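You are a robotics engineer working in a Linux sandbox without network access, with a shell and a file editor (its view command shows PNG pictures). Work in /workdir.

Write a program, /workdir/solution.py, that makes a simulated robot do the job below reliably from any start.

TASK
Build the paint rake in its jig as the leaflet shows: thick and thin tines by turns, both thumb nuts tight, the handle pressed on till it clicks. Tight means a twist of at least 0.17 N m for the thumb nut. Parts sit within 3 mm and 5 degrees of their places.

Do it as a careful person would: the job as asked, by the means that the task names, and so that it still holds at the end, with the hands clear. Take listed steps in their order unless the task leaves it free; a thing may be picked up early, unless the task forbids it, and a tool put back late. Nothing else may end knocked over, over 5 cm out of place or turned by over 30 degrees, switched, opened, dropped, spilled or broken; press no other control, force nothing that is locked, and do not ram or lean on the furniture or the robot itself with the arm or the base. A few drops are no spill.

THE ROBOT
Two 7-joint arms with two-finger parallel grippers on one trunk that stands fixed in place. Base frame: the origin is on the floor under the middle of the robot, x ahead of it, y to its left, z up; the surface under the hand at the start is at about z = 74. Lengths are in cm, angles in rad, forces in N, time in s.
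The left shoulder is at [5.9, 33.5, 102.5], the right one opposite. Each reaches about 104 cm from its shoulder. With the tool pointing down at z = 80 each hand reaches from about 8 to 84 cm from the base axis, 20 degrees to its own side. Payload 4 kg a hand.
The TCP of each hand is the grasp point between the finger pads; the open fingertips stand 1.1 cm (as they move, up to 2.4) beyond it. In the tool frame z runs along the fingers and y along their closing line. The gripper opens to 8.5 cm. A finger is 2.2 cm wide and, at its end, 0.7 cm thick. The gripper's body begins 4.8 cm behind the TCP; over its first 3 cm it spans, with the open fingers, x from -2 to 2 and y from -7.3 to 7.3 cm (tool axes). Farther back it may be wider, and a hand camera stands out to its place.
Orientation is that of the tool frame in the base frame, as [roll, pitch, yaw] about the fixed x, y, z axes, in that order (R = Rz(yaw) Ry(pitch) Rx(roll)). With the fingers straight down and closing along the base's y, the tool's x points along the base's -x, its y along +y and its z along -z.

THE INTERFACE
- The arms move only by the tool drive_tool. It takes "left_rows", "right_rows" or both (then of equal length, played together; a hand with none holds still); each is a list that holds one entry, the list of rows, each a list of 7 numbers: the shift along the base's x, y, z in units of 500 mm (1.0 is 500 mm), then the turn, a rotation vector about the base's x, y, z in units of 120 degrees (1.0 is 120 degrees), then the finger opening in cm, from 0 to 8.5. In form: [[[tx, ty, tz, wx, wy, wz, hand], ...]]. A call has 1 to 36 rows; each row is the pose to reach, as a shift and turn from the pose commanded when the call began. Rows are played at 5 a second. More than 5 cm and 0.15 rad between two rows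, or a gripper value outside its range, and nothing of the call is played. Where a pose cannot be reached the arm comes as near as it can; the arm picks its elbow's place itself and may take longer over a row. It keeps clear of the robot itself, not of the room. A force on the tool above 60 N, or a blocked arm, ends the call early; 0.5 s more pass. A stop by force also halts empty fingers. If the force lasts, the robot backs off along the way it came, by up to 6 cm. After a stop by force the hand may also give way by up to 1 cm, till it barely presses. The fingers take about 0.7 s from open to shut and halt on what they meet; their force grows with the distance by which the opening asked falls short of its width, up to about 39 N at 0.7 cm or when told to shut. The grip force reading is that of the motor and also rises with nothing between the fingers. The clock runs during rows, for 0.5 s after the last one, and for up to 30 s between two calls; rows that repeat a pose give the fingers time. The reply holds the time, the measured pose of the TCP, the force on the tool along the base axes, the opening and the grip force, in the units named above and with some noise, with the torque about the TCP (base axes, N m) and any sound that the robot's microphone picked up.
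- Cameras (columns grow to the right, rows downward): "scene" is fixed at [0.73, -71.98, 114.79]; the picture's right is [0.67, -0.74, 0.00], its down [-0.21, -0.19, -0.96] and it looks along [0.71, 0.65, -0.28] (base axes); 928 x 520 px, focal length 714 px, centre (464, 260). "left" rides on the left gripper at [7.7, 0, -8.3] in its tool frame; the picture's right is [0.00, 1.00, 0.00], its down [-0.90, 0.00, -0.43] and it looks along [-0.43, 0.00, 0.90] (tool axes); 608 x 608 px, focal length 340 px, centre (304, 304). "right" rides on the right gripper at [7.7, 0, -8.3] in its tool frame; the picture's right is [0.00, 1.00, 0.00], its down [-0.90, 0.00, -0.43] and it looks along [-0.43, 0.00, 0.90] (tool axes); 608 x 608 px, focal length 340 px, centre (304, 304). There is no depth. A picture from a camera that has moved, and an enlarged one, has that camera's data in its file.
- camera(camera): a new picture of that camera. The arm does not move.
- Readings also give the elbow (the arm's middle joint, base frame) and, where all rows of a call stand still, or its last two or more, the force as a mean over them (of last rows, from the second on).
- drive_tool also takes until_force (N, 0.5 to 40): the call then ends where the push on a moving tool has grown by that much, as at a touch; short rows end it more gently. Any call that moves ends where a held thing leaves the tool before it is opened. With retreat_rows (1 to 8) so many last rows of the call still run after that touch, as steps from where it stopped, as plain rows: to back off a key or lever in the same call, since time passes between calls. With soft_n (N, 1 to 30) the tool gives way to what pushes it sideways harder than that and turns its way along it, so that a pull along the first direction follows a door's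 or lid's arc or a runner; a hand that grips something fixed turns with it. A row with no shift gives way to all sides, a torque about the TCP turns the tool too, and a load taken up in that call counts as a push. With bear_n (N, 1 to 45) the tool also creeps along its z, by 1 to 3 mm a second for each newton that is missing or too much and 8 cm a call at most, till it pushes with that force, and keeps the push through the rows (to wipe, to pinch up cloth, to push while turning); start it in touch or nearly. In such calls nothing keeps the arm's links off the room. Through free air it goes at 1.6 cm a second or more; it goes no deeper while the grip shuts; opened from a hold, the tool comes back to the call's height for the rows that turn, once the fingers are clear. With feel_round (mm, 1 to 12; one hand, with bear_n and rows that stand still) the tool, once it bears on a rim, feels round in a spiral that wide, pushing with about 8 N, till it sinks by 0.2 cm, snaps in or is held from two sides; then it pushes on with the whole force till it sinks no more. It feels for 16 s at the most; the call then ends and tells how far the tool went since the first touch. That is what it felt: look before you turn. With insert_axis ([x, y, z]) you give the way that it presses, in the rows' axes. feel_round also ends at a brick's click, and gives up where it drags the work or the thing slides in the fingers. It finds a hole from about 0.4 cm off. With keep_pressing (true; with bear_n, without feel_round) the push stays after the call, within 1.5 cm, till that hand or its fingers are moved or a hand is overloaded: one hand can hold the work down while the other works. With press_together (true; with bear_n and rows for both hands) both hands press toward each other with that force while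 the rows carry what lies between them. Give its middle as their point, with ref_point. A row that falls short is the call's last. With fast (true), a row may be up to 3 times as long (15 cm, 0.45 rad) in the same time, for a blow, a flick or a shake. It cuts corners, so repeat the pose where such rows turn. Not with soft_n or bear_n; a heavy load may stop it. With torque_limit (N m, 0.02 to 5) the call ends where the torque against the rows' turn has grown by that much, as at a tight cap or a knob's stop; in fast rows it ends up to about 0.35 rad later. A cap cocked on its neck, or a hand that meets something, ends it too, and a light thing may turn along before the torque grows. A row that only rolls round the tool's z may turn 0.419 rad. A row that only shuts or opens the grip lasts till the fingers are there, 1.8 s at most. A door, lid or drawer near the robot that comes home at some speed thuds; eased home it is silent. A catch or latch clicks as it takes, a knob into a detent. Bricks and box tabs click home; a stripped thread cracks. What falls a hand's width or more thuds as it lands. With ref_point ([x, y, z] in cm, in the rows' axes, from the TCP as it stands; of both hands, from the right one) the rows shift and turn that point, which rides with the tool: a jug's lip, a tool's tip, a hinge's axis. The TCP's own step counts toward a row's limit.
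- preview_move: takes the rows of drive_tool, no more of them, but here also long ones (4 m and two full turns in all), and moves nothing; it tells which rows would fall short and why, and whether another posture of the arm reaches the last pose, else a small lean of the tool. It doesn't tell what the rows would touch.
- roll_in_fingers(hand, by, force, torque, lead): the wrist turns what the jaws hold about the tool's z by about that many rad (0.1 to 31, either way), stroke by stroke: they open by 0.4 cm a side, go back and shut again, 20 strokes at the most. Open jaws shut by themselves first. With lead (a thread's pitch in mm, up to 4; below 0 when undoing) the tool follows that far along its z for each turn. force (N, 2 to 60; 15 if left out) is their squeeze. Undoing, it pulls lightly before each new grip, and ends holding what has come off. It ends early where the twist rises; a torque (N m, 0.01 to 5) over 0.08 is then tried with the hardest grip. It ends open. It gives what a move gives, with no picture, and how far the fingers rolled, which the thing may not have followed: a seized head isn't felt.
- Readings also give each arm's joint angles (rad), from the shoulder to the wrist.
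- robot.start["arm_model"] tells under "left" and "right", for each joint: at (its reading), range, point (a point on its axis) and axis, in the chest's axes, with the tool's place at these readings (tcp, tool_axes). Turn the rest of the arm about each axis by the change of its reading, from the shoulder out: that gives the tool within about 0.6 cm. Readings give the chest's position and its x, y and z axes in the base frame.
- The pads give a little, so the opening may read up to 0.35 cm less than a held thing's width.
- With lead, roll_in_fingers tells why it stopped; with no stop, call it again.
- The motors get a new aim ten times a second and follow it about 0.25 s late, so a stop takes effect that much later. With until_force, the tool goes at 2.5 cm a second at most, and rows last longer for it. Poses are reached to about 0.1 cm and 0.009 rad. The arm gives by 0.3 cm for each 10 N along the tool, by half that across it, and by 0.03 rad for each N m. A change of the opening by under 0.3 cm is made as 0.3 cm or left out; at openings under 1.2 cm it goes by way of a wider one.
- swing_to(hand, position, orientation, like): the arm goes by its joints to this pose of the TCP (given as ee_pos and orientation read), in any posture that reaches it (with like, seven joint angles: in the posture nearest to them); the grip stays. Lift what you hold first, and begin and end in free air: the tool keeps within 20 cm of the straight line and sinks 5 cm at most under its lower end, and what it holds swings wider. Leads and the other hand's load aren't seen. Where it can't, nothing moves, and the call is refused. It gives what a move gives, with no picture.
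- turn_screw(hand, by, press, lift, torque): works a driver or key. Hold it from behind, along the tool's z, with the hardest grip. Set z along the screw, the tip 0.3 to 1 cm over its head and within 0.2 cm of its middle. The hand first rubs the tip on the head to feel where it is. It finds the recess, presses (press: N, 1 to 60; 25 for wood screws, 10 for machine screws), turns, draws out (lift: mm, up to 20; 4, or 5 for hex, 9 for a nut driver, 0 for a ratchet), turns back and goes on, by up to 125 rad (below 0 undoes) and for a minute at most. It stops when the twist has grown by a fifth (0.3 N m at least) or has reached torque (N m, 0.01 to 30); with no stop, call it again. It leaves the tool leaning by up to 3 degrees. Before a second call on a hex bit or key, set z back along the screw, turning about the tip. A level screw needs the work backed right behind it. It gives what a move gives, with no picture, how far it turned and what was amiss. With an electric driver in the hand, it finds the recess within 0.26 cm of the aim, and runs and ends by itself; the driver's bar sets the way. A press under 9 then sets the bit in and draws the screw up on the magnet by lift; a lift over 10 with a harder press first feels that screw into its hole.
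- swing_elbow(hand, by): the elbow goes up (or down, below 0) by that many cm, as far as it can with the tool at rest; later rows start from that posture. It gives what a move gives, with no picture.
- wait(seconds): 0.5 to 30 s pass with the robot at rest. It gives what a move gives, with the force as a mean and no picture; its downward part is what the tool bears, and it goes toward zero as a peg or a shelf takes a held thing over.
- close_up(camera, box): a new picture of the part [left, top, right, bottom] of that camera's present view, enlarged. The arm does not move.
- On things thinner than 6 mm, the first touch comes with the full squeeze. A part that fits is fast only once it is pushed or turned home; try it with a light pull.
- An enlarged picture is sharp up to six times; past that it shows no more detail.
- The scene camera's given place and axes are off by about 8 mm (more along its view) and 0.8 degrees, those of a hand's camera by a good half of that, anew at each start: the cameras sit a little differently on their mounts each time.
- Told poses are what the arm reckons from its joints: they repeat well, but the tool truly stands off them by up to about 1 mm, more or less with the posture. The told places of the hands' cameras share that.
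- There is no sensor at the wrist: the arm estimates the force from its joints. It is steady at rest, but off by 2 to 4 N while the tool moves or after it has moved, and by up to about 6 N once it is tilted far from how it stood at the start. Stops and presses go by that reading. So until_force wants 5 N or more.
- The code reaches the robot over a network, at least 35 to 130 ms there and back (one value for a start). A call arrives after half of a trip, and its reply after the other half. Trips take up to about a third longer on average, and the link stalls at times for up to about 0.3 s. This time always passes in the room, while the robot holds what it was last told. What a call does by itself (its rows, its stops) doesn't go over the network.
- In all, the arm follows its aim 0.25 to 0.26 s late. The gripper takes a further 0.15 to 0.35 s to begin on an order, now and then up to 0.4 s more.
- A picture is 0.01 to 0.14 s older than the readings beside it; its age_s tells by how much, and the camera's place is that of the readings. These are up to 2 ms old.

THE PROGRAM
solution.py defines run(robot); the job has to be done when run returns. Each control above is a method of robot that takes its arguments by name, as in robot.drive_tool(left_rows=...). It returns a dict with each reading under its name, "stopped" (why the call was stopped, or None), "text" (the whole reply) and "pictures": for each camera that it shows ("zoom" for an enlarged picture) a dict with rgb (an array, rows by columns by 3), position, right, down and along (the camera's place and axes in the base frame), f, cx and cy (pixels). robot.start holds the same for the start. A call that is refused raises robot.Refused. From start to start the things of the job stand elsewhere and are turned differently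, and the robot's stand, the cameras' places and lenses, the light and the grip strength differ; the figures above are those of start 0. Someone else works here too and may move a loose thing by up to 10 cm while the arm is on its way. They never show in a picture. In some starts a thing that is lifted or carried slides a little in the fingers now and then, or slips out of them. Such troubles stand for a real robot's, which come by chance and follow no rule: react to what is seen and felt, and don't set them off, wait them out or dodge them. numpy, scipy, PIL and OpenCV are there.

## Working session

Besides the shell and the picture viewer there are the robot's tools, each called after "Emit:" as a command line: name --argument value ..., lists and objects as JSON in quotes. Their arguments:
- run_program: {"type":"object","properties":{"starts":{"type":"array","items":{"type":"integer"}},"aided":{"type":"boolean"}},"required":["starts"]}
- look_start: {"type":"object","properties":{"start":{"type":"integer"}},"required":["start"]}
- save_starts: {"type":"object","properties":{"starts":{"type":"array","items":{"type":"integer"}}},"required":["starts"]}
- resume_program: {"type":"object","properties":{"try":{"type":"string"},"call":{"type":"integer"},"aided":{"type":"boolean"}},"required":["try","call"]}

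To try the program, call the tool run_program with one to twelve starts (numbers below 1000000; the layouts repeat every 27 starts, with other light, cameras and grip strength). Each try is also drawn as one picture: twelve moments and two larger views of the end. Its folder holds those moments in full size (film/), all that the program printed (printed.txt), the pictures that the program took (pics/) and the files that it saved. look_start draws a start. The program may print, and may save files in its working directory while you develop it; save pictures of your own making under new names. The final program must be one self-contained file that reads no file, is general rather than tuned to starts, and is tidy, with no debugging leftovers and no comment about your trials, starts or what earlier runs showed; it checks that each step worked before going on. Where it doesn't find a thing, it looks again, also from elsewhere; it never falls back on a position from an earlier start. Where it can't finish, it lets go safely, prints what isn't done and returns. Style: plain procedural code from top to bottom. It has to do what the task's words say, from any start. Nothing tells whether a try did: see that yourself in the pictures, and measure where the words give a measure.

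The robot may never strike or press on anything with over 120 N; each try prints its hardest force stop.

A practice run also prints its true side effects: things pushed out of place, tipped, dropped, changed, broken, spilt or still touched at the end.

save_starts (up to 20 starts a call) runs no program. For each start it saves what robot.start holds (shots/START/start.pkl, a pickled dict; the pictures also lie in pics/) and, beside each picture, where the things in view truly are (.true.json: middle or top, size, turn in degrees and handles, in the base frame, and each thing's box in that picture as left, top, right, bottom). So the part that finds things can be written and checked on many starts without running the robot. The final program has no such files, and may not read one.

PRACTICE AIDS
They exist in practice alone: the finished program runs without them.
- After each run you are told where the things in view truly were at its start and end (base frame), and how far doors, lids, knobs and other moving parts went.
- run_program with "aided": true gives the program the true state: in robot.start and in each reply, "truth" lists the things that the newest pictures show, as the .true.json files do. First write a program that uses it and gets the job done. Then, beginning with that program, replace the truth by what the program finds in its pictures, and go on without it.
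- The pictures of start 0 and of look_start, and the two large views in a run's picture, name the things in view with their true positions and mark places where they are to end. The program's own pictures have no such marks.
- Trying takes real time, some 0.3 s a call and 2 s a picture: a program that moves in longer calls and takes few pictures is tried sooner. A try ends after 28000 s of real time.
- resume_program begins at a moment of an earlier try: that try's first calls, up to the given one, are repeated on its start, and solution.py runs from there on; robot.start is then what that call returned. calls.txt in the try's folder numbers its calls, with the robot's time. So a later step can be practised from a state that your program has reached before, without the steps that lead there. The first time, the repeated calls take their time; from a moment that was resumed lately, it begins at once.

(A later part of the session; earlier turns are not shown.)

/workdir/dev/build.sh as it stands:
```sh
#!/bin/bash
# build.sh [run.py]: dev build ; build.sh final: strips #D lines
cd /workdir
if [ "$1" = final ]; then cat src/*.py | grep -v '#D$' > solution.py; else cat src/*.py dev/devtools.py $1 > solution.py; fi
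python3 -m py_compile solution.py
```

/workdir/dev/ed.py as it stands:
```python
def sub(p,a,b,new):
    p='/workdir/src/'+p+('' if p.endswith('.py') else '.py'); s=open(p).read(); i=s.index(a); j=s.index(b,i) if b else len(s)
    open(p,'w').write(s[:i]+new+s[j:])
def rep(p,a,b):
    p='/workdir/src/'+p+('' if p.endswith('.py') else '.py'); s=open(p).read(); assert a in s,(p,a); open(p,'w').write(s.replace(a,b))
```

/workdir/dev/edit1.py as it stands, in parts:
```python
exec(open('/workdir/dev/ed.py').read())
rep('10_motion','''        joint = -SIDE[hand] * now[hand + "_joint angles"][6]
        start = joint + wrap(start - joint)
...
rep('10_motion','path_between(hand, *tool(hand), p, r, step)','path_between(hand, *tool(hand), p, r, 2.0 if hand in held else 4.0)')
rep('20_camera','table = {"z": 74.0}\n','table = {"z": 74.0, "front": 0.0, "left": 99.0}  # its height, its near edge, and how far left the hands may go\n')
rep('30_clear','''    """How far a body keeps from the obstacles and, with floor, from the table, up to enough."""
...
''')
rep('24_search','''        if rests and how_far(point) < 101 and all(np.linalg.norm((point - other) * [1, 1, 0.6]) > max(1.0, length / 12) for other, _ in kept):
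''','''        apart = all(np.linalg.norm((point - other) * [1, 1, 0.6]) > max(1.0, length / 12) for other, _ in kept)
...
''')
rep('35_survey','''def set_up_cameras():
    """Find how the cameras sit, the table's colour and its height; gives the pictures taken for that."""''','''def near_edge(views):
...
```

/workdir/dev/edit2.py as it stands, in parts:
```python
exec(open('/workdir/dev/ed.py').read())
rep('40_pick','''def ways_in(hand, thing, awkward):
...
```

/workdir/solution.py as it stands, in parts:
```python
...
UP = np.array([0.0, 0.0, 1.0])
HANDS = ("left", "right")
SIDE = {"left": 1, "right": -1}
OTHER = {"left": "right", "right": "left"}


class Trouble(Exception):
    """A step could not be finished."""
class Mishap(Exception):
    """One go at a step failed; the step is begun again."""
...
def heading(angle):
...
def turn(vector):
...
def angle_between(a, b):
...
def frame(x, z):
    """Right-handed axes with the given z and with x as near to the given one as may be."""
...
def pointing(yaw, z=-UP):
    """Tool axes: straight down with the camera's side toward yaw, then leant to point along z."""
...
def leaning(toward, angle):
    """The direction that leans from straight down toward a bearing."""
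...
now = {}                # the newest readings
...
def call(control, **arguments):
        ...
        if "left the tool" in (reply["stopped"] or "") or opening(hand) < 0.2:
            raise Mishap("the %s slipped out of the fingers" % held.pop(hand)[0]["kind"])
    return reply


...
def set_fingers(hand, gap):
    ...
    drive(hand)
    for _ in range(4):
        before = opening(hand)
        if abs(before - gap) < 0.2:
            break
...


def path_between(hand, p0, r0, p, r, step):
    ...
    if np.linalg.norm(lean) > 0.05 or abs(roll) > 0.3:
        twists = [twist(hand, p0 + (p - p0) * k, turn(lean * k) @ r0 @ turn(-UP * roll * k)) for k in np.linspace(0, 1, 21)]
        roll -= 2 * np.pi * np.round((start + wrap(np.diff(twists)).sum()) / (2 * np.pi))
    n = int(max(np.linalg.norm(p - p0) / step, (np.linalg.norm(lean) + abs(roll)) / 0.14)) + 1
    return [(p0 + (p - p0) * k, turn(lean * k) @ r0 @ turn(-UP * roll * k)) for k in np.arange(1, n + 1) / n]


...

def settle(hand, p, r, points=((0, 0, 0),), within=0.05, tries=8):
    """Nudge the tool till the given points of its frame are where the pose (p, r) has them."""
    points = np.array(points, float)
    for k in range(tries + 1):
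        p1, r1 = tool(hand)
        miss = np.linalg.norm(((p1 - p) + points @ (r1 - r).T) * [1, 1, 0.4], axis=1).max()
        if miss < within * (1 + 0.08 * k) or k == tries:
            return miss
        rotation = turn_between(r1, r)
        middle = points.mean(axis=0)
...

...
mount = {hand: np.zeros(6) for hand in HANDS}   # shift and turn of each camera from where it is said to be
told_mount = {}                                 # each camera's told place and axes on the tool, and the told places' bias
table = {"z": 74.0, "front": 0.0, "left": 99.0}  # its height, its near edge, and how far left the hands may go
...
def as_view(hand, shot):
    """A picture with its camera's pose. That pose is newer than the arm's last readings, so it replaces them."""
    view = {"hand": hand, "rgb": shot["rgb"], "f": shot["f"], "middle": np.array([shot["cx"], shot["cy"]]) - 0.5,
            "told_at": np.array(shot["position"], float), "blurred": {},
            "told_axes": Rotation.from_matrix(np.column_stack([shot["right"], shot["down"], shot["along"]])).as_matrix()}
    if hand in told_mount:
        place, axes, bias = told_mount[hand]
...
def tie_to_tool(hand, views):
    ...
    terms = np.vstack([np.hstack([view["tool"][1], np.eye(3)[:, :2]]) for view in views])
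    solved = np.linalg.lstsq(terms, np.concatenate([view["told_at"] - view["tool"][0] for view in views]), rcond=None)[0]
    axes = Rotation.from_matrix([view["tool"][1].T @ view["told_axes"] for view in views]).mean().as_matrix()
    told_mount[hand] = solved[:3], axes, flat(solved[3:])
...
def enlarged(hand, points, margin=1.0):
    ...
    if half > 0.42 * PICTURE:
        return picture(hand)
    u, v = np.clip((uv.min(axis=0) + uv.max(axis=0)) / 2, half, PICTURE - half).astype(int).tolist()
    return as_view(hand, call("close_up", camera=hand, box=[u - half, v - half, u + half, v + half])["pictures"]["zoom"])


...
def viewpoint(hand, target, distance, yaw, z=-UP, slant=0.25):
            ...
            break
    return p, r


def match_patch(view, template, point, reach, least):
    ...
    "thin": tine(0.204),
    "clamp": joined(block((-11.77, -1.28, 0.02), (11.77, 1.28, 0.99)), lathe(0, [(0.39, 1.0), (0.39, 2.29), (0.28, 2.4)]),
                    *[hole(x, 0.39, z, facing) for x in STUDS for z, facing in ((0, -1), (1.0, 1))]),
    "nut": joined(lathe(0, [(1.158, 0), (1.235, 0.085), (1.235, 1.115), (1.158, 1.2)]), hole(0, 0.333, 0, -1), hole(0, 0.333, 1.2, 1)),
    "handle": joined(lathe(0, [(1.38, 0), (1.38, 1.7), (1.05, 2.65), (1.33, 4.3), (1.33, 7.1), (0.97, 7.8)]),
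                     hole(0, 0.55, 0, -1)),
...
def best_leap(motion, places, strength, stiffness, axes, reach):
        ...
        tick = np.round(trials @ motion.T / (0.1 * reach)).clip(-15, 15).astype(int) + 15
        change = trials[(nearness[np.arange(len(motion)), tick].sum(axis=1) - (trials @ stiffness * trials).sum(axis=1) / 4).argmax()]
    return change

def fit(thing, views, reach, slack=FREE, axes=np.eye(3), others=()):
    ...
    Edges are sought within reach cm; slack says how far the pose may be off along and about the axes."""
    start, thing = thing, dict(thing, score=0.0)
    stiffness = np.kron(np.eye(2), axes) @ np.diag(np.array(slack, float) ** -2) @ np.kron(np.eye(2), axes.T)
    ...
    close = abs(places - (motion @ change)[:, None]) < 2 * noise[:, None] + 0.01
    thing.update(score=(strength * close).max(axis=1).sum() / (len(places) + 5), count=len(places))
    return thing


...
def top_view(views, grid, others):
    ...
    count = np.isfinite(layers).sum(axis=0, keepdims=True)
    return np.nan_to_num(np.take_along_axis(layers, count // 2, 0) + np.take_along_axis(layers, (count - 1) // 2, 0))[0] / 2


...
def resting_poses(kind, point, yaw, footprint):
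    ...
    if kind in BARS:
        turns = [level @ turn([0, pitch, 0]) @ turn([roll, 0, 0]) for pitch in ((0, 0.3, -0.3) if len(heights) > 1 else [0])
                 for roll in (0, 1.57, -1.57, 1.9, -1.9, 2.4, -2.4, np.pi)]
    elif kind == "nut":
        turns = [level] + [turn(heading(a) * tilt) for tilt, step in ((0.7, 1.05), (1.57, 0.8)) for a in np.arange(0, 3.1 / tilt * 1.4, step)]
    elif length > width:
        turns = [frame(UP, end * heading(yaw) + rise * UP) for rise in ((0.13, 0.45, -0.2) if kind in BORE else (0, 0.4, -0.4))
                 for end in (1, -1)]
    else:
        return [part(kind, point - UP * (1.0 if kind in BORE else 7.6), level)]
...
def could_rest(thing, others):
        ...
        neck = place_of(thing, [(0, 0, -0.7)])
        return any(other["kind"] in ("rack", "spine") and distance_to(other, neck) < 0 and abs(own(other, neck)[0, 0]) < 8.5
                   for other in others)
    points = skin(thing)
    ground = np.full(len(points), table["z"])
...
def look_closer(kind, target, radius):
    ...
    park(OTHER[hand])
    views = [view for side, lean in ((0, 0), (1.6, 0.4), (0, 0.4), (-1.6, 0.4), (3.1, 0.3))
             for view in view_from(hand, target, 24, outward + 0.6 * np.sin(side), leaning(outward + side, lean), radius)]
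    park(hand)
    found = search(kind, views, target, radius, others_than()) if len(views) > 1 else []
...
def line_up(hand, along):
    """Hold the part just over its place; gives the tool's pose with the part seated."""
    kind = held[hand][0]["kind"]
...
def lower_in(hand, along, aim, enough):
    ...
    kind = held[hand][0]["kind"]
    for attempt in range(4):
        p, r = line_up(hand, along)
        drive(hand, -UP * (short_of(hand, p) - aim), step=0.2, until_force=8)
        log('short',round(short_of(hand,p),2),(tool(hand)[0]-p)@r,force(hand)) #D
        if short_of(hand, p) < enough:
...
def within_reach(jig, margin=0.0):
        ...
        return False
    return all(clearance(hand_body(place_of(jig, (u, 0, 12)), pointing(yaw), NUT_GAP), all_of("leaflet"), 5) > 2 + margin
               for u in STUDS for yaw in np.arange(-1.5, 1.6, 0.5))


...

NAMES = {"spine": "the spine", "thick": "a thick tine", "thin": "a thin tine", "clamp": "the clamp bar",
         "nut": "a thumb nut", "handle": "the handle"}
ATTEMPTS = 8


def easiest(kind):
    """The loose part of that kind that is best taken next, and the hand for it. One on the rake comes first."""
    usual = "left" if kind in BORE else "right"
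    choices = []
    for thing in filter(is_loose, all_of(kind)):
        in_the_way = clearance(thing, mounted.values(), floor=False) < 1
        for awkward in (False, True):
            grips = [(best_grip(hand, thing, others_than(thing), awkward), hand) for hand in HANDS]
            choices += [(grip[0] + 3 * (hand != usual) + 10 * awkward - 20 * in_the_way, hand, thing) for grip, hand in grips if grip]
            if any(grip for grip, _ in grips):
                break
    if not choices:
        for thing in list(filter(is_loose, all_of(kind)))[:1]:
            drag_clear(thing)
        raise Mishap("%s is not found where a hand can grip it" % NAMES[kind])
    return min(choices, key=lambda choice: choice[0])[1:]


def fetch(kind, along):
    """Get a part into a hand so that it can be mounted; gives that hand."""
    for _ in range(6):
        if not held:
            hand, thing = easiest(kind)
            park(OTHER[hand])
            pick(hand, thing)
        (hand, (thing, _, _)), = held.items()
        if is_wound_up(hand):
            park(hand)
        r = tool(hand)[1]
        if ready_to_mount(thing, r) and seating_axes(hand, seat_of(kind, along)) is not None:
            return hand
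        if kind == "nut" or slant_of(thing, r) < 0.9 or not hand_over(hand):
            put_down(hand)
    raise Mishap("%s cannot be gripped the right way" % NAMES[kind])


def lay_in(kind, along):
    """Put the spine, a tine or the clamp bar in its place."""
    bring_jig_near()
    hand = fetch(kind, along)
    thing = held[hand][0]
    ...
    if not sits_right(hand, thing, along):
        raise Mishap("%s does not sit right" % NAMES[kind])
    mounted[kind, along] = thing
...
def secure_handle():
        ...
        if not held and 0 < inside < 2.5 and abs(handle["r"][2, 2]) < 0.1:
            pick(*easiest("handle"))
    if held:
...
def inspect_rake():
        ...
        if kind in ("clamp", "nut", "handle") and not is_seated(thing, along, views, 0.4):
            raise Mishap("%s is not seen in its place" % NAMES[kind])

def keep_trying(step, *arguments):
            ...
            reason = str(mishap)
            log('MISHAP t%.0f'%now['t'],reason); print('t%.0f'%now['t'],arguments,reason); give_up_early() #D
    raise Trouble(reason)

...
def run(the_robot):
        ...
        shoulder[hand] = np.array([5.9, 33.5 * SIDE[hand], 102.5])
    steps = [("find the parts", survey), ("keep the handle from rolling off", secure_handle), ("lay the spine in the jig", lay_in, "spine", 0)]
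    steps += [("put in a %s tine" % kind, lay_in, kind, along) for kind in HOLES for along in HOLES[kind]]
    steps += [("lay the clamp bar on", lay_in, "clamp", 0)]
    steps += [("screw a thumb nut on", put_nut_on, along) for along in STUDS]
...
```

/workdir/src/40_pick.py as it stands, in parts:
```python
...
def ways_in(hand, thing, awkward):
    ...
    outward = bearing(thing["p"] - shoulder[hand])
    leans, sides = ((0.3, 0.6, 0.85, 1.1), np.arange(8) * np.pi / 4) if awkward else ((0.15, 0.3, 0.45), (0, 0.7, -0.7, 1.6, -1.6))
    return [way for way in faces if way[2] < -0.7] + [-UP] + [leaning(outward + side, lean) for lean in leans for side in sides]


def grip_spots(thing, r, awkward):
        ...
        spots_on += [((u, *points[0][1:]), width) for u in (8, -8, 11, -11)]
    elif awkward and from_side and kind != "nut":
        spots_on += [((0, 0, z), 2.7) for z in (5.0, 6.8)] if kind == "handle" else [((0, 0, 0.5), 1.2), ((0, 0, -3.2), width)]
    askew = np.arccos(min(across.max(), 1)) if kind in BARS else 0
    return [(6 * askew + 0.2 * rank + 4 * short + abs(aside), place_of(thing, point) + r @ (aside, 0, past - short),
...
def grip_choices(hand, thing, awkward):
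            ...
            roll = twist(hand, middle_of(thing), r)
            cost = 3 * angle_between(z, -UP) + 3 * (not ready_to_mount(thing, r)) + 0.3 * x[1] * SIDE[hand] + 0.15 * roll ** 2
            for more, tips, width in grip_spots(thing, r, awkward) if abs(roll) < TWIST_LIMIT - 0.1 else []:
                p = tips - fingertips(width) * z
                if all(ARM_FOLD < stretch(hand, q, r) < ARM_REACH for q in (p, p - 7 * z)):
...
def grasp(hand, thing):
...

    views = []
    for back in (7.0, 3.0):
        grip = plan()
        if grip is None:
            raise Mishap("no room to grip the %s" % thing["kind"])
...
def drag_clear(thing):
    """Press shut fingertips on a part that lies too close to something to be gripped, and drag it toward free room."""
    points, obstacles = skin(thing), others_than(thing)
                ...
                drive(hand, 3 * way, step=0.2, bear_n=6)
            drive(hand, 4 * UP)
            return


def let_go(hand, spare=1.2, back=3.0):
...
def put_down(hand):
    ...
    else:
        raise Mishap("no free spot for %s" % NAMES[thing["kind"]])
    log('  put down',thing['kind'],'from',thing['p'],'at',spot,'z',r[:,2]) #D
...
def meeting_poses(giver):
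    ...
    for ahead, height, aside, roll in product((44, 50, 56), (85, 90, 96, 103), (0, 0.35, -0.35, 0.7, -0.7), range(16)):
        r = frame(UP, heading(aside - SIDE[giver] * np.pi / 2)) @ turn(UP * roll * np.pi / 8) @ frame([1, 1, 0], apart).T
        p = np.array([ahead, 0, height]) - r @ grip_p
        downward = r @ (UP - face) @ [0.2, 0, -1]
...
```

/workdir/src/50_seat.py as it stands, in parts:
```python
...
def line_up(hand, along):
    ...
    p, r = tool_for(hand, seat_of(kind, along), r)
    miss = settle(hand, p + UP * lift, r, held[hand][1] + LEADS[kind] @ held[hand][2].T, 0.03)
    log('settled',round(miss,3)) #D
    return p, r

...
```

```bash
cd /workdir && python3 - <<'EOF'
exec(open('/workdir/dev/ed.py').read())
import re,glob
rep('10_motion','''OTHER = {"left": "right", "right": "left"}
''','''OTHER = {"left": "right", "right": "left"}
NAMES = {"jig": "jig", "spine": "spine", "thick": "thick tine", "thin": "thin tine", "clamp": "clamp bar",
         "nut": "thumb nut", "handle": "handle"}
''')
rep('10_motion','% held.pop(hand)[0]["kind"])','% NAMES[held.pop(hand)[0]["kind"]])')
rep('10_motion','''        twists = [twist(hand, p0 + (p - p0) * k, turn(lean * k) @ r0 @ turn(-UP * roll * k)) for k in np.linspace(0, 1, 21)]
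''','''        twists = [twist(hand, p0 + (p - p0) * k, turn(lean * k) @ r0 @ turn(-UP * roll * k))
                  for k in np.linspace(0, 1, 21)]
''')
rep('10_motion','''def settle(hand, p, r, points=((0, 0, 0),), within=0.05, tries=8):''','''def settle(hand, p, r, points=((0, 0, 0),), within=0.05, tries=8):''')
rep('10_motion','''    for k in range(tries + 1):
        p1, r1 = tool(hand)
        miss = np.linalg.norm(((p1 - p) + points @ (r1 - r).T) * [1, 1, 0.4], axis=1).max()
        if miss < within * (1 + 0.08 * k) or k == tries:
            return miss
''','''    for k in range(tries):
        p1, r1 = tool(hand)
        miss = np.linalg.norm(((p1 - p) + points @ (r1 - r).T) * [1, 1, 0.4], axis=1).max()
        if miss < within * (1 + 0.08 * k):
            return
''')
rep('50_seat','''    miss = settle(hand, p + UP * lift, r, held[hand][1] + LEADS[kind] @ held[hand][2].T, 0.03)
    log('settled',round(miss,3)) #D
''','''    settle(hand, p + UP * lift, r, held[hand][1] + LEADS[kind] @ held[hand][2].T, 0.03)
''')
rep('20_camera',"# each camera's told place and axes on the tool, and the told places' bias","# each camera's told place and axes on the tool, and their bias")
rep('20_camera','''    view = {"hand": hand, "rgb": shot["rgb"], "f": shot["f"], "middle": np.array([shot["cx"], shot["cy"]]) - 0.5,
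            "told_at": np.array(shot["position"], float), "blurred": {},
            "told_axes": Rotation.from_matrix(np.column_stack([shot["right"], shot["down"], shot["along"]])).as_matrix()}
''','''    told_axes = Rotation.from_matrix(np.column_stack([shot["right"], shot["down"], shot["along"]])).as_matrix()
    view = {"hand": hand, "rgb": shot["rgb"], "f": shot["f"], "middle": np.array([shot["cx"], shot["cy"]]) - 0.5,
            "told_at": np.array(shot["position"], float), "told_axes": told_axes, "blurred": {}}
''')
rep('20_camera','''    solved = np.linalg.lstsq(terms, np.concatenate([view["told_at"] - view["tool"][0] for view in views]), rcond=None)[0]
''','''    offsets = np.concatenate([view["told_at"] - view["tool"][0] for view in views])
    solved = np.linalg.lstsq(terms, offsets, rcond=None)[0]
''')
rep('20_camera','''    return as_view(hand, call("close_up", camera=hand, box=[u - half, v - half, u + half, v + half])["pictures"]["zoom"])
''','''    reply = call("close_up", camera=hand, box=[u - half, v - half, u + half, v + half])
    return as_view(hand, reply["pictures"]["zoom"])
''')
rep('22_shapes','''0.99)), lathe(0, [(0.39, 1.0)''','''0.99)),
                    lathe(0, [(0.39, 1.0)''')
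rep('22_shapes','''(1.158, 1.2)]), hole(0, 0.333''','''(1.158, 1.2)]),
                  hole(0, 0.333''')
rep('23_fit','''        change = trials[(nearness[np.arange(len(motion)), tick].sum(axis=1) - (trials @ stiffness * trials).sum(axis=1) / 4).argmax()]
''','''        gain, strain = nearness[np.arange(len(motion)), tick].sum(axis=1), (trials @ stiffness * trials).sum(axis=1)
        change = trials[(gain - strain / 4).argmax()]
''')
rep('23_fit','''    thing.update(score=(strength * close).max(axis=1).sum() / (len(places) + 5), count=len(places))
    return thing
''','''    return dict(thing, score=(strength * close).max(axis=1).sum() / (len(places) + 5))
''')
rep('23_fit','start, thing = thing, dict(thing, score=0.0)','start, thing = thing, dict(thing)')
rep('24_search','''    return np.nan_to_num(np.take_along_axis(layers, count // 2, 0) + np.take_along_axis(layers, (count - 1) // 2, 0))[0] / 2
''','''    upper, lower = np.take_along_axis(layers, count // 2, 0), np.take_along_axis(layers, (count - 1) // 2, 0)
    return np.nan_to_num(upper + lower)[0] / 2
''')
rep('24_search','''        turns = [level @ turn([0, pitch, 0]) @ turn([roll, 0, 0]) for pitch in ((0, 0.3, -0.3) if len(heights) > 1 else [0])
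                 for roll in (0, 1.57, -1.57, 1.9, -1.9, 2.4, -2.4, np.pi)]
''','''        pitches = (0, 0.3, -0.3) if len(heights) > 1 else [0]
        turns = [level @ turn([0, pitch, 0]) @ turn([roll, 0, 0])
                 for pitch in pitches for roll in (0, 1.57, -1.57, 1.9, -1.9, 2.4, -2.4, np.pi)]
''')
rep('24_search','''        turns = [level] + [turn(heading(a) * tilt) for tilt, step in ((0.7, 1.05), (1.57, 0.8)) for a in np.arange(0, 3.1 / tilt * 1.4, step)]
''','''        turns = [level] + [turn(heading(k * np.pi / 3) * 0.7) for k in range(6)]
        turns += [turn(heading(k * np.pi / 4) * 1.57) for k in range(4)]
''')
rep('24_search','''        turns = [frame(UP, end * heading(yaw) + rise * UP) for rise in ((0.13, 0.45, -0.2) if kind in BORE else (0, 0.4, -0.4))
                 for end in (1, -1)]
''','''        rises = (0.13, 0.45, -0.2) if kind in BORE else (0, 0.4, -0.4)
        turns = [frame(UP, end * heading(yaw) + rise * UP) for rise in rises for end in (1, -1)]
''')
rep('24_search','''        return any(other["kind"] in ("rack", "spine") and distance_to(other, neck) < 0 and abs(own(other, neck)[0, 0]) < 8.5
                   for other in others)
''','''        return any(distance_to(other, neck) < 0 and abs(own(other, neck)[0, 0]) < 8.5
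                   for other in others if other["kind"] in ("rack", "spine"))
''')
rep('35_survey','''    views = [view for side, lean in ((0, 0), (1.6, 0.4), (0, 0.4), (-1.6, 0.4), (3.1, 0.3))
             for view in view_from(hand, target, 24, outward + 0.6 * np.sin(side), leaning(outward + side, lean), radius)]
''','''    views = []
    for side, lean in ((0, 0), (1.6, 0.4), (0, 0.4), (-1.6, 0.4), (3.1, 0.3)):
        views += view_from(hand, target, 24, outward + 0.6 * np.sin(side), leaning(outward + side, lean), radius)
''')
rep('40_pick','''    leans, sides = ((0.3, 0.6, 0.85, 1.1), np.arange(8) * np.pi / 4) if awkward else ((0.15, 0.3, 0.45), (0, 0.7, -0.7, 1.6, -1.6))
    return [way for way in faces if way[2] < -0.7] + [-UP] + [leaning(outward + side, lean) for lean in leans for side in sides]
''','''    leans = (0.3, 0.6, 0.85, 1.1) if awkward else (0.15, 0.3, 0.45)
    sides = np.arange(8) * np.pi / 4 if awkward else (0, 0.7, -0.7, 1.6, -1.6)
    slanted = [leaning(outward + side, lean) for lean in leans for side in sides]
    return [way for way in faces if way[2] < -0.7] + [-UP] + slanted
''')
rep('40_pick','''    elif awkward and from_side and kind != "nut":
        spots_on += [((0, 0, z), 2.7) for z in (5.0, 6.8)] if kind == "handle" else [((0, 0, 0.5), 1.2), ((0, 0, -3.2), width)]
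''','''    elif awkward and from_side and kind == "handle":
        spots_on += [((0, 0, 5.0), 2.7), ((0, 0, 6.8), 2.7)]
    elif awkward and from_side and kind in BORE:
        spots_on += [((0, 0, 0.5), 1.2), ((0, 0, -3.2), width)]
''')
rep('40_pick','''            cost = 3 * angle_between(z, -UP) + 3 * (not ready_to_mount(thing, r)) + 0.3 * x[1] * SIDE[hand] + 0.15 * roll ** 2
''','''            cost = 3 * angle_between(z, -UP) + 3 * (not ready_to_mount(thing, r))
            cost += 0.3 * x[1] * SIDE[hand] + 0.15 * roll ** 2
''')
rep('40_pick','''        r = frame(UP, heading(aside - SIDE[giver] * np.pi / 2)) @ turn(UP * roll * np.pi / 8) @ frame([1, 1, 0], apart).T
''','''        toward_taker = frame(UP, heading(aside - SIDE[giver] * np.pi / 2))
        r = toward_taker @ turn(UP * roll * np.pi / 8) @ frame([1, 1, 0], apart).T
''')
rep('60_jig','''    return all(clearance(hand_body(place_of(jig, (u, 0, 12)), pointing(yaw), NUT_GAP), all_of("leaflet"), 5) > 2 + margin
               for u in STUDS for yaw in np.arange(-1.5, 1.6, 0.5))
''','''    turning = [hand_body(place_of(jig, (u, 0, 12)), pointing(yaw), NUT_GAP)
               for u in STUDS for yaw in np.arange(-1.5, 1.6, 0.5)]
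    return all(clearance(gripper, all_of("leaflet"), 5) > 2 + margin for gripper in turning)
''')
for f in ('40_pick','50_seat'):
    p='/workdir/src/%s.py'%f; s=open(p).read()
    s=re.sub(r'(Mishap\("[^"]*") % (thing\["kind"\]|base\["kind"\]|kind|beside)\)',r'\1 % NAMES[\2])',s)
    s=s.replace('"no free spot for %s"','"no free spot for the %s"')
    open(p,'w').write(s)
rep('40_pick','''            drive(hand, 4 * UP)
            return
''','''            drive(hand, 4 * UP)
            return True
    return False
''')
rep('40_pick','''"""Press shut fingertips on a part that lies too close to something to be gripped, and drag it toward free room."""''','''"""Press shut fingertips on a part that lies too close to something and drag it out; tells whether it could."""''')
sub('70_job','NAMES = {','ATTEMPTS','')
sub('70_job','def easiest','def lay_in','''def easiest(kind):
    """The hand and the loose part of that kind that it best takes next, or None. One on the rake comes first."""
    usual = "left" if kind in BORE else "right"
    choices = []
    for thing in filter(is_loose, all_of(kind)):
        in_the_way = clearance(thing, mounted.values(), floor=False) < 1
        for awkward in (False, True):
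            grips = [(best_grip(hand, thing, others_than(thing), awkward), hand) for hand in HANDS]
            choices += [(grip[0] + 3 * (hand != usual) + 10 * awkward - 20 * in_the_way, hand, thing)
                        for grip, hand in grips if grip]
            if any(grip for grip, _ in grips):
                break
    return min(choices, key=lambda choice: choice[0])[1:] if choices else None


def pick_one(kind):
    choice = easiest(kind)
    if choice is None:
        if any(drag_clear(thing) for thing in filter(is_loose, all_of(kind))):
            raise Mishap("the %s first had to be dragged clear" % NAMES[kind])
        raise Mishap("no %s is found where a hand can grip it" % NAMES[kind])
    hand, thing = choice
    park(OTHER[hand])
    pick(hand, thing)


def fetch(kind, along):
    """Get a part into a hand so that it can be mounted; gives that hand."""
    for _ in range(6):
        if not held:
            pick_one(kind)
        (hand, (thing, _, _)), = held.items()
        if is_wound_up(hand):
            park(hand)
        r = tool(hand)[1]
        if ready_to_mount(thing, r) and seating_axes(hand, seat_of(kind, along)) is not None:
            return hand
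        if kind == "nut" or slant_of(thing, r) < 0.9 or not hand_over(hand):
            put_down(hand)
    raise Mishap("the %s cannot be gripped the right way" % NAMES[kind])


''')
rep('70_job','Mishap("%s does not sit right"','Mishap("the %s does not sit right"')
rep('70_job','Mishap("%s is not seen in its place"','Mishap("the %s is not seen in its place"')
rep('70_job','pick(*easiest("handle"))','pick_one("handle")')
rep('70_job','''    steps = [("find the parts", survey), ("keep the handle from rolling off", secure_handle), ("lay the spine in the jig", lay_in, "spine", 0)]
    steps += [("put in a %s tine" % kind, lay_in''','''    steps = [("find the parts", survey), ("keep the handle from rolling off", secure_handle),
             ("lay the spine in the jig", lay_in, "spine", 0)]
    steps += [("put in a " + NAMES[kind], lay_in''')
rep('70_job','''            log('MISHAP t%.0f'%now['t'],reason); print('t%.0f'%now['t'],arguments,reason); give_up_early() #D
''','''            print("At %.0f s: %s." % (now["t"], reason))
            log('MISHAP t%.0f'%now['t'],reason); give_up_early() #D
''')
EOF
awk 'length>120 && !/#D$/ {print FILENAME":"FNR": "$0}' src/*.py; grep -n "Mishap(" src/40_pick.py src/50_seat.py | cut -c1-150; grep -n "settle(" src/*.py | grep "=\s*settle\|return settle"; dev/build.sh final; python3 - <<'EOF'
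import ast,re
s=open('/workdir/solution.py').read(); t=ast.parse(s)
names=[n.name for n in t.body if isinstance(n,(ast.FunctionDef,ast.ClassDef))]+[x.id for n in t.body if isinstance(n,ast.Assign) for tt in n.targets for x in ast.walk(tt) if isinstance(x,ast.Name)]
print('unused',[n for n in names if len(re.findall(r'\b%s\b'%n,s))<2])
for f in [n for n in t.body if isinstance(n,ast.FunctionDef)]:
    st={x.id for x in ast.walk(f) if isinstance(x,ast.Name) and isinstance(x.ctx,ast.Store)}|{a.arg for a in f.args.args}; ld={x.id for x in ast.walk(f) if isinstance(x,ast.Name) and isinstance(x.ctx,ast.Load)}
    if st-ld-{'_'}: print(f.name,st-ld-{'_'})
import builtins
known=set(names)|set(dir(builtins))|{'product','cv2','np','ndimage','least_squares','Rotation'}
for f in [n for n in t.body if isinstance(n,ast.FunctionDef)]:
    st={x.id for x in ast.walk(f) if isinstance(x,ast.Name) and isinstance(x.ctx,ast.Store)}|{a.arg for x in ast.walk(f) if isinstance(x,ast.arguments) for a in x.args+[y for y in (x.vararg,x.kwarg) if y]}|{x.name for x in ast.walk(f) if isinstance(x,(ast.FunctionDef,ast.ExceptHandler))}
    ld={x.id for x in ast.walk(f) if isinstance(x,ast.Name) and isinstance(x.ctx,ast.Load)}
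    if ld-st-known: print('undefined',f.name,ld-st-known)
print(len(s.split('\n')))
EOF
```

```text
src/40_pick.py:152:        raise Mishap("the %s is not seen in the fingers" % NAMES[thing["kind"]])
src/40_pick.py:167:    raise Mishap("the fingers met something beside the %s" % NAMES[beside])
src/40_pick.py:180:            raise Mishap("no room to grip the %s" % NAMES[thing["kind"]])
src/40_pick.py:185:            raise Mishap("the %s is not where it was" % NAMES[thing["kind"]])
src/40_pick.py:196:        raise Mishap("the fingers missed the %s" % NAMES[thing["kind"]])
src/40_pick.py:297:        raise Mishap("no free spot for the %s" % NAMES[thing["kind"]])
src/50_seat.py:58:        raise Mishap("the place of the %s is out of reach" % NAMES[kind])
src/50_seat.py:85:        raise Mishap("the %s is not where it was" % NAMES[base["kind"]])
src/50_seat.py:102:    raise Mishap("the %s does not go into its place" % NAMES[kind])
src/40_pick.py:162:            return settle(hand, p, r, [(0, 0, 2)], 0.06, 2)
unused []
lower_in {'attempt', 'r'}
2021
```

```bash
cd /workdir && python3 - <<'EOF'
exec(open('/workdir/dev/ed.py').read())
rep('50_seat','''    for attempt in range(4):
        p, r = line_up(hand, along)
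''','''    for _ in range(4):
        p = line_up(hand, along)
''')
rep('50_seat',"(tool(hand)[0]-p)@r,force","(tool(hand)[0]-p),force")
rep('50_seat',"gives the tool's pose with the part seated","gives the tool's place with the part seated")
rep('50_seat',''' 0.03)
    return p, r
''',''' 0.03)
    return p
''')
rep('40_pick','''            return settle(hand, p, r, [(0, 0, 2)], 0.06, 2)
''','''            settle(hand, p, r, [(0, 0, 2)], 0.06, 2)
            return
''')
EOF
dev/build.sh final; cp solution.py dev/final_044.txt
```

```text
(no output)
```

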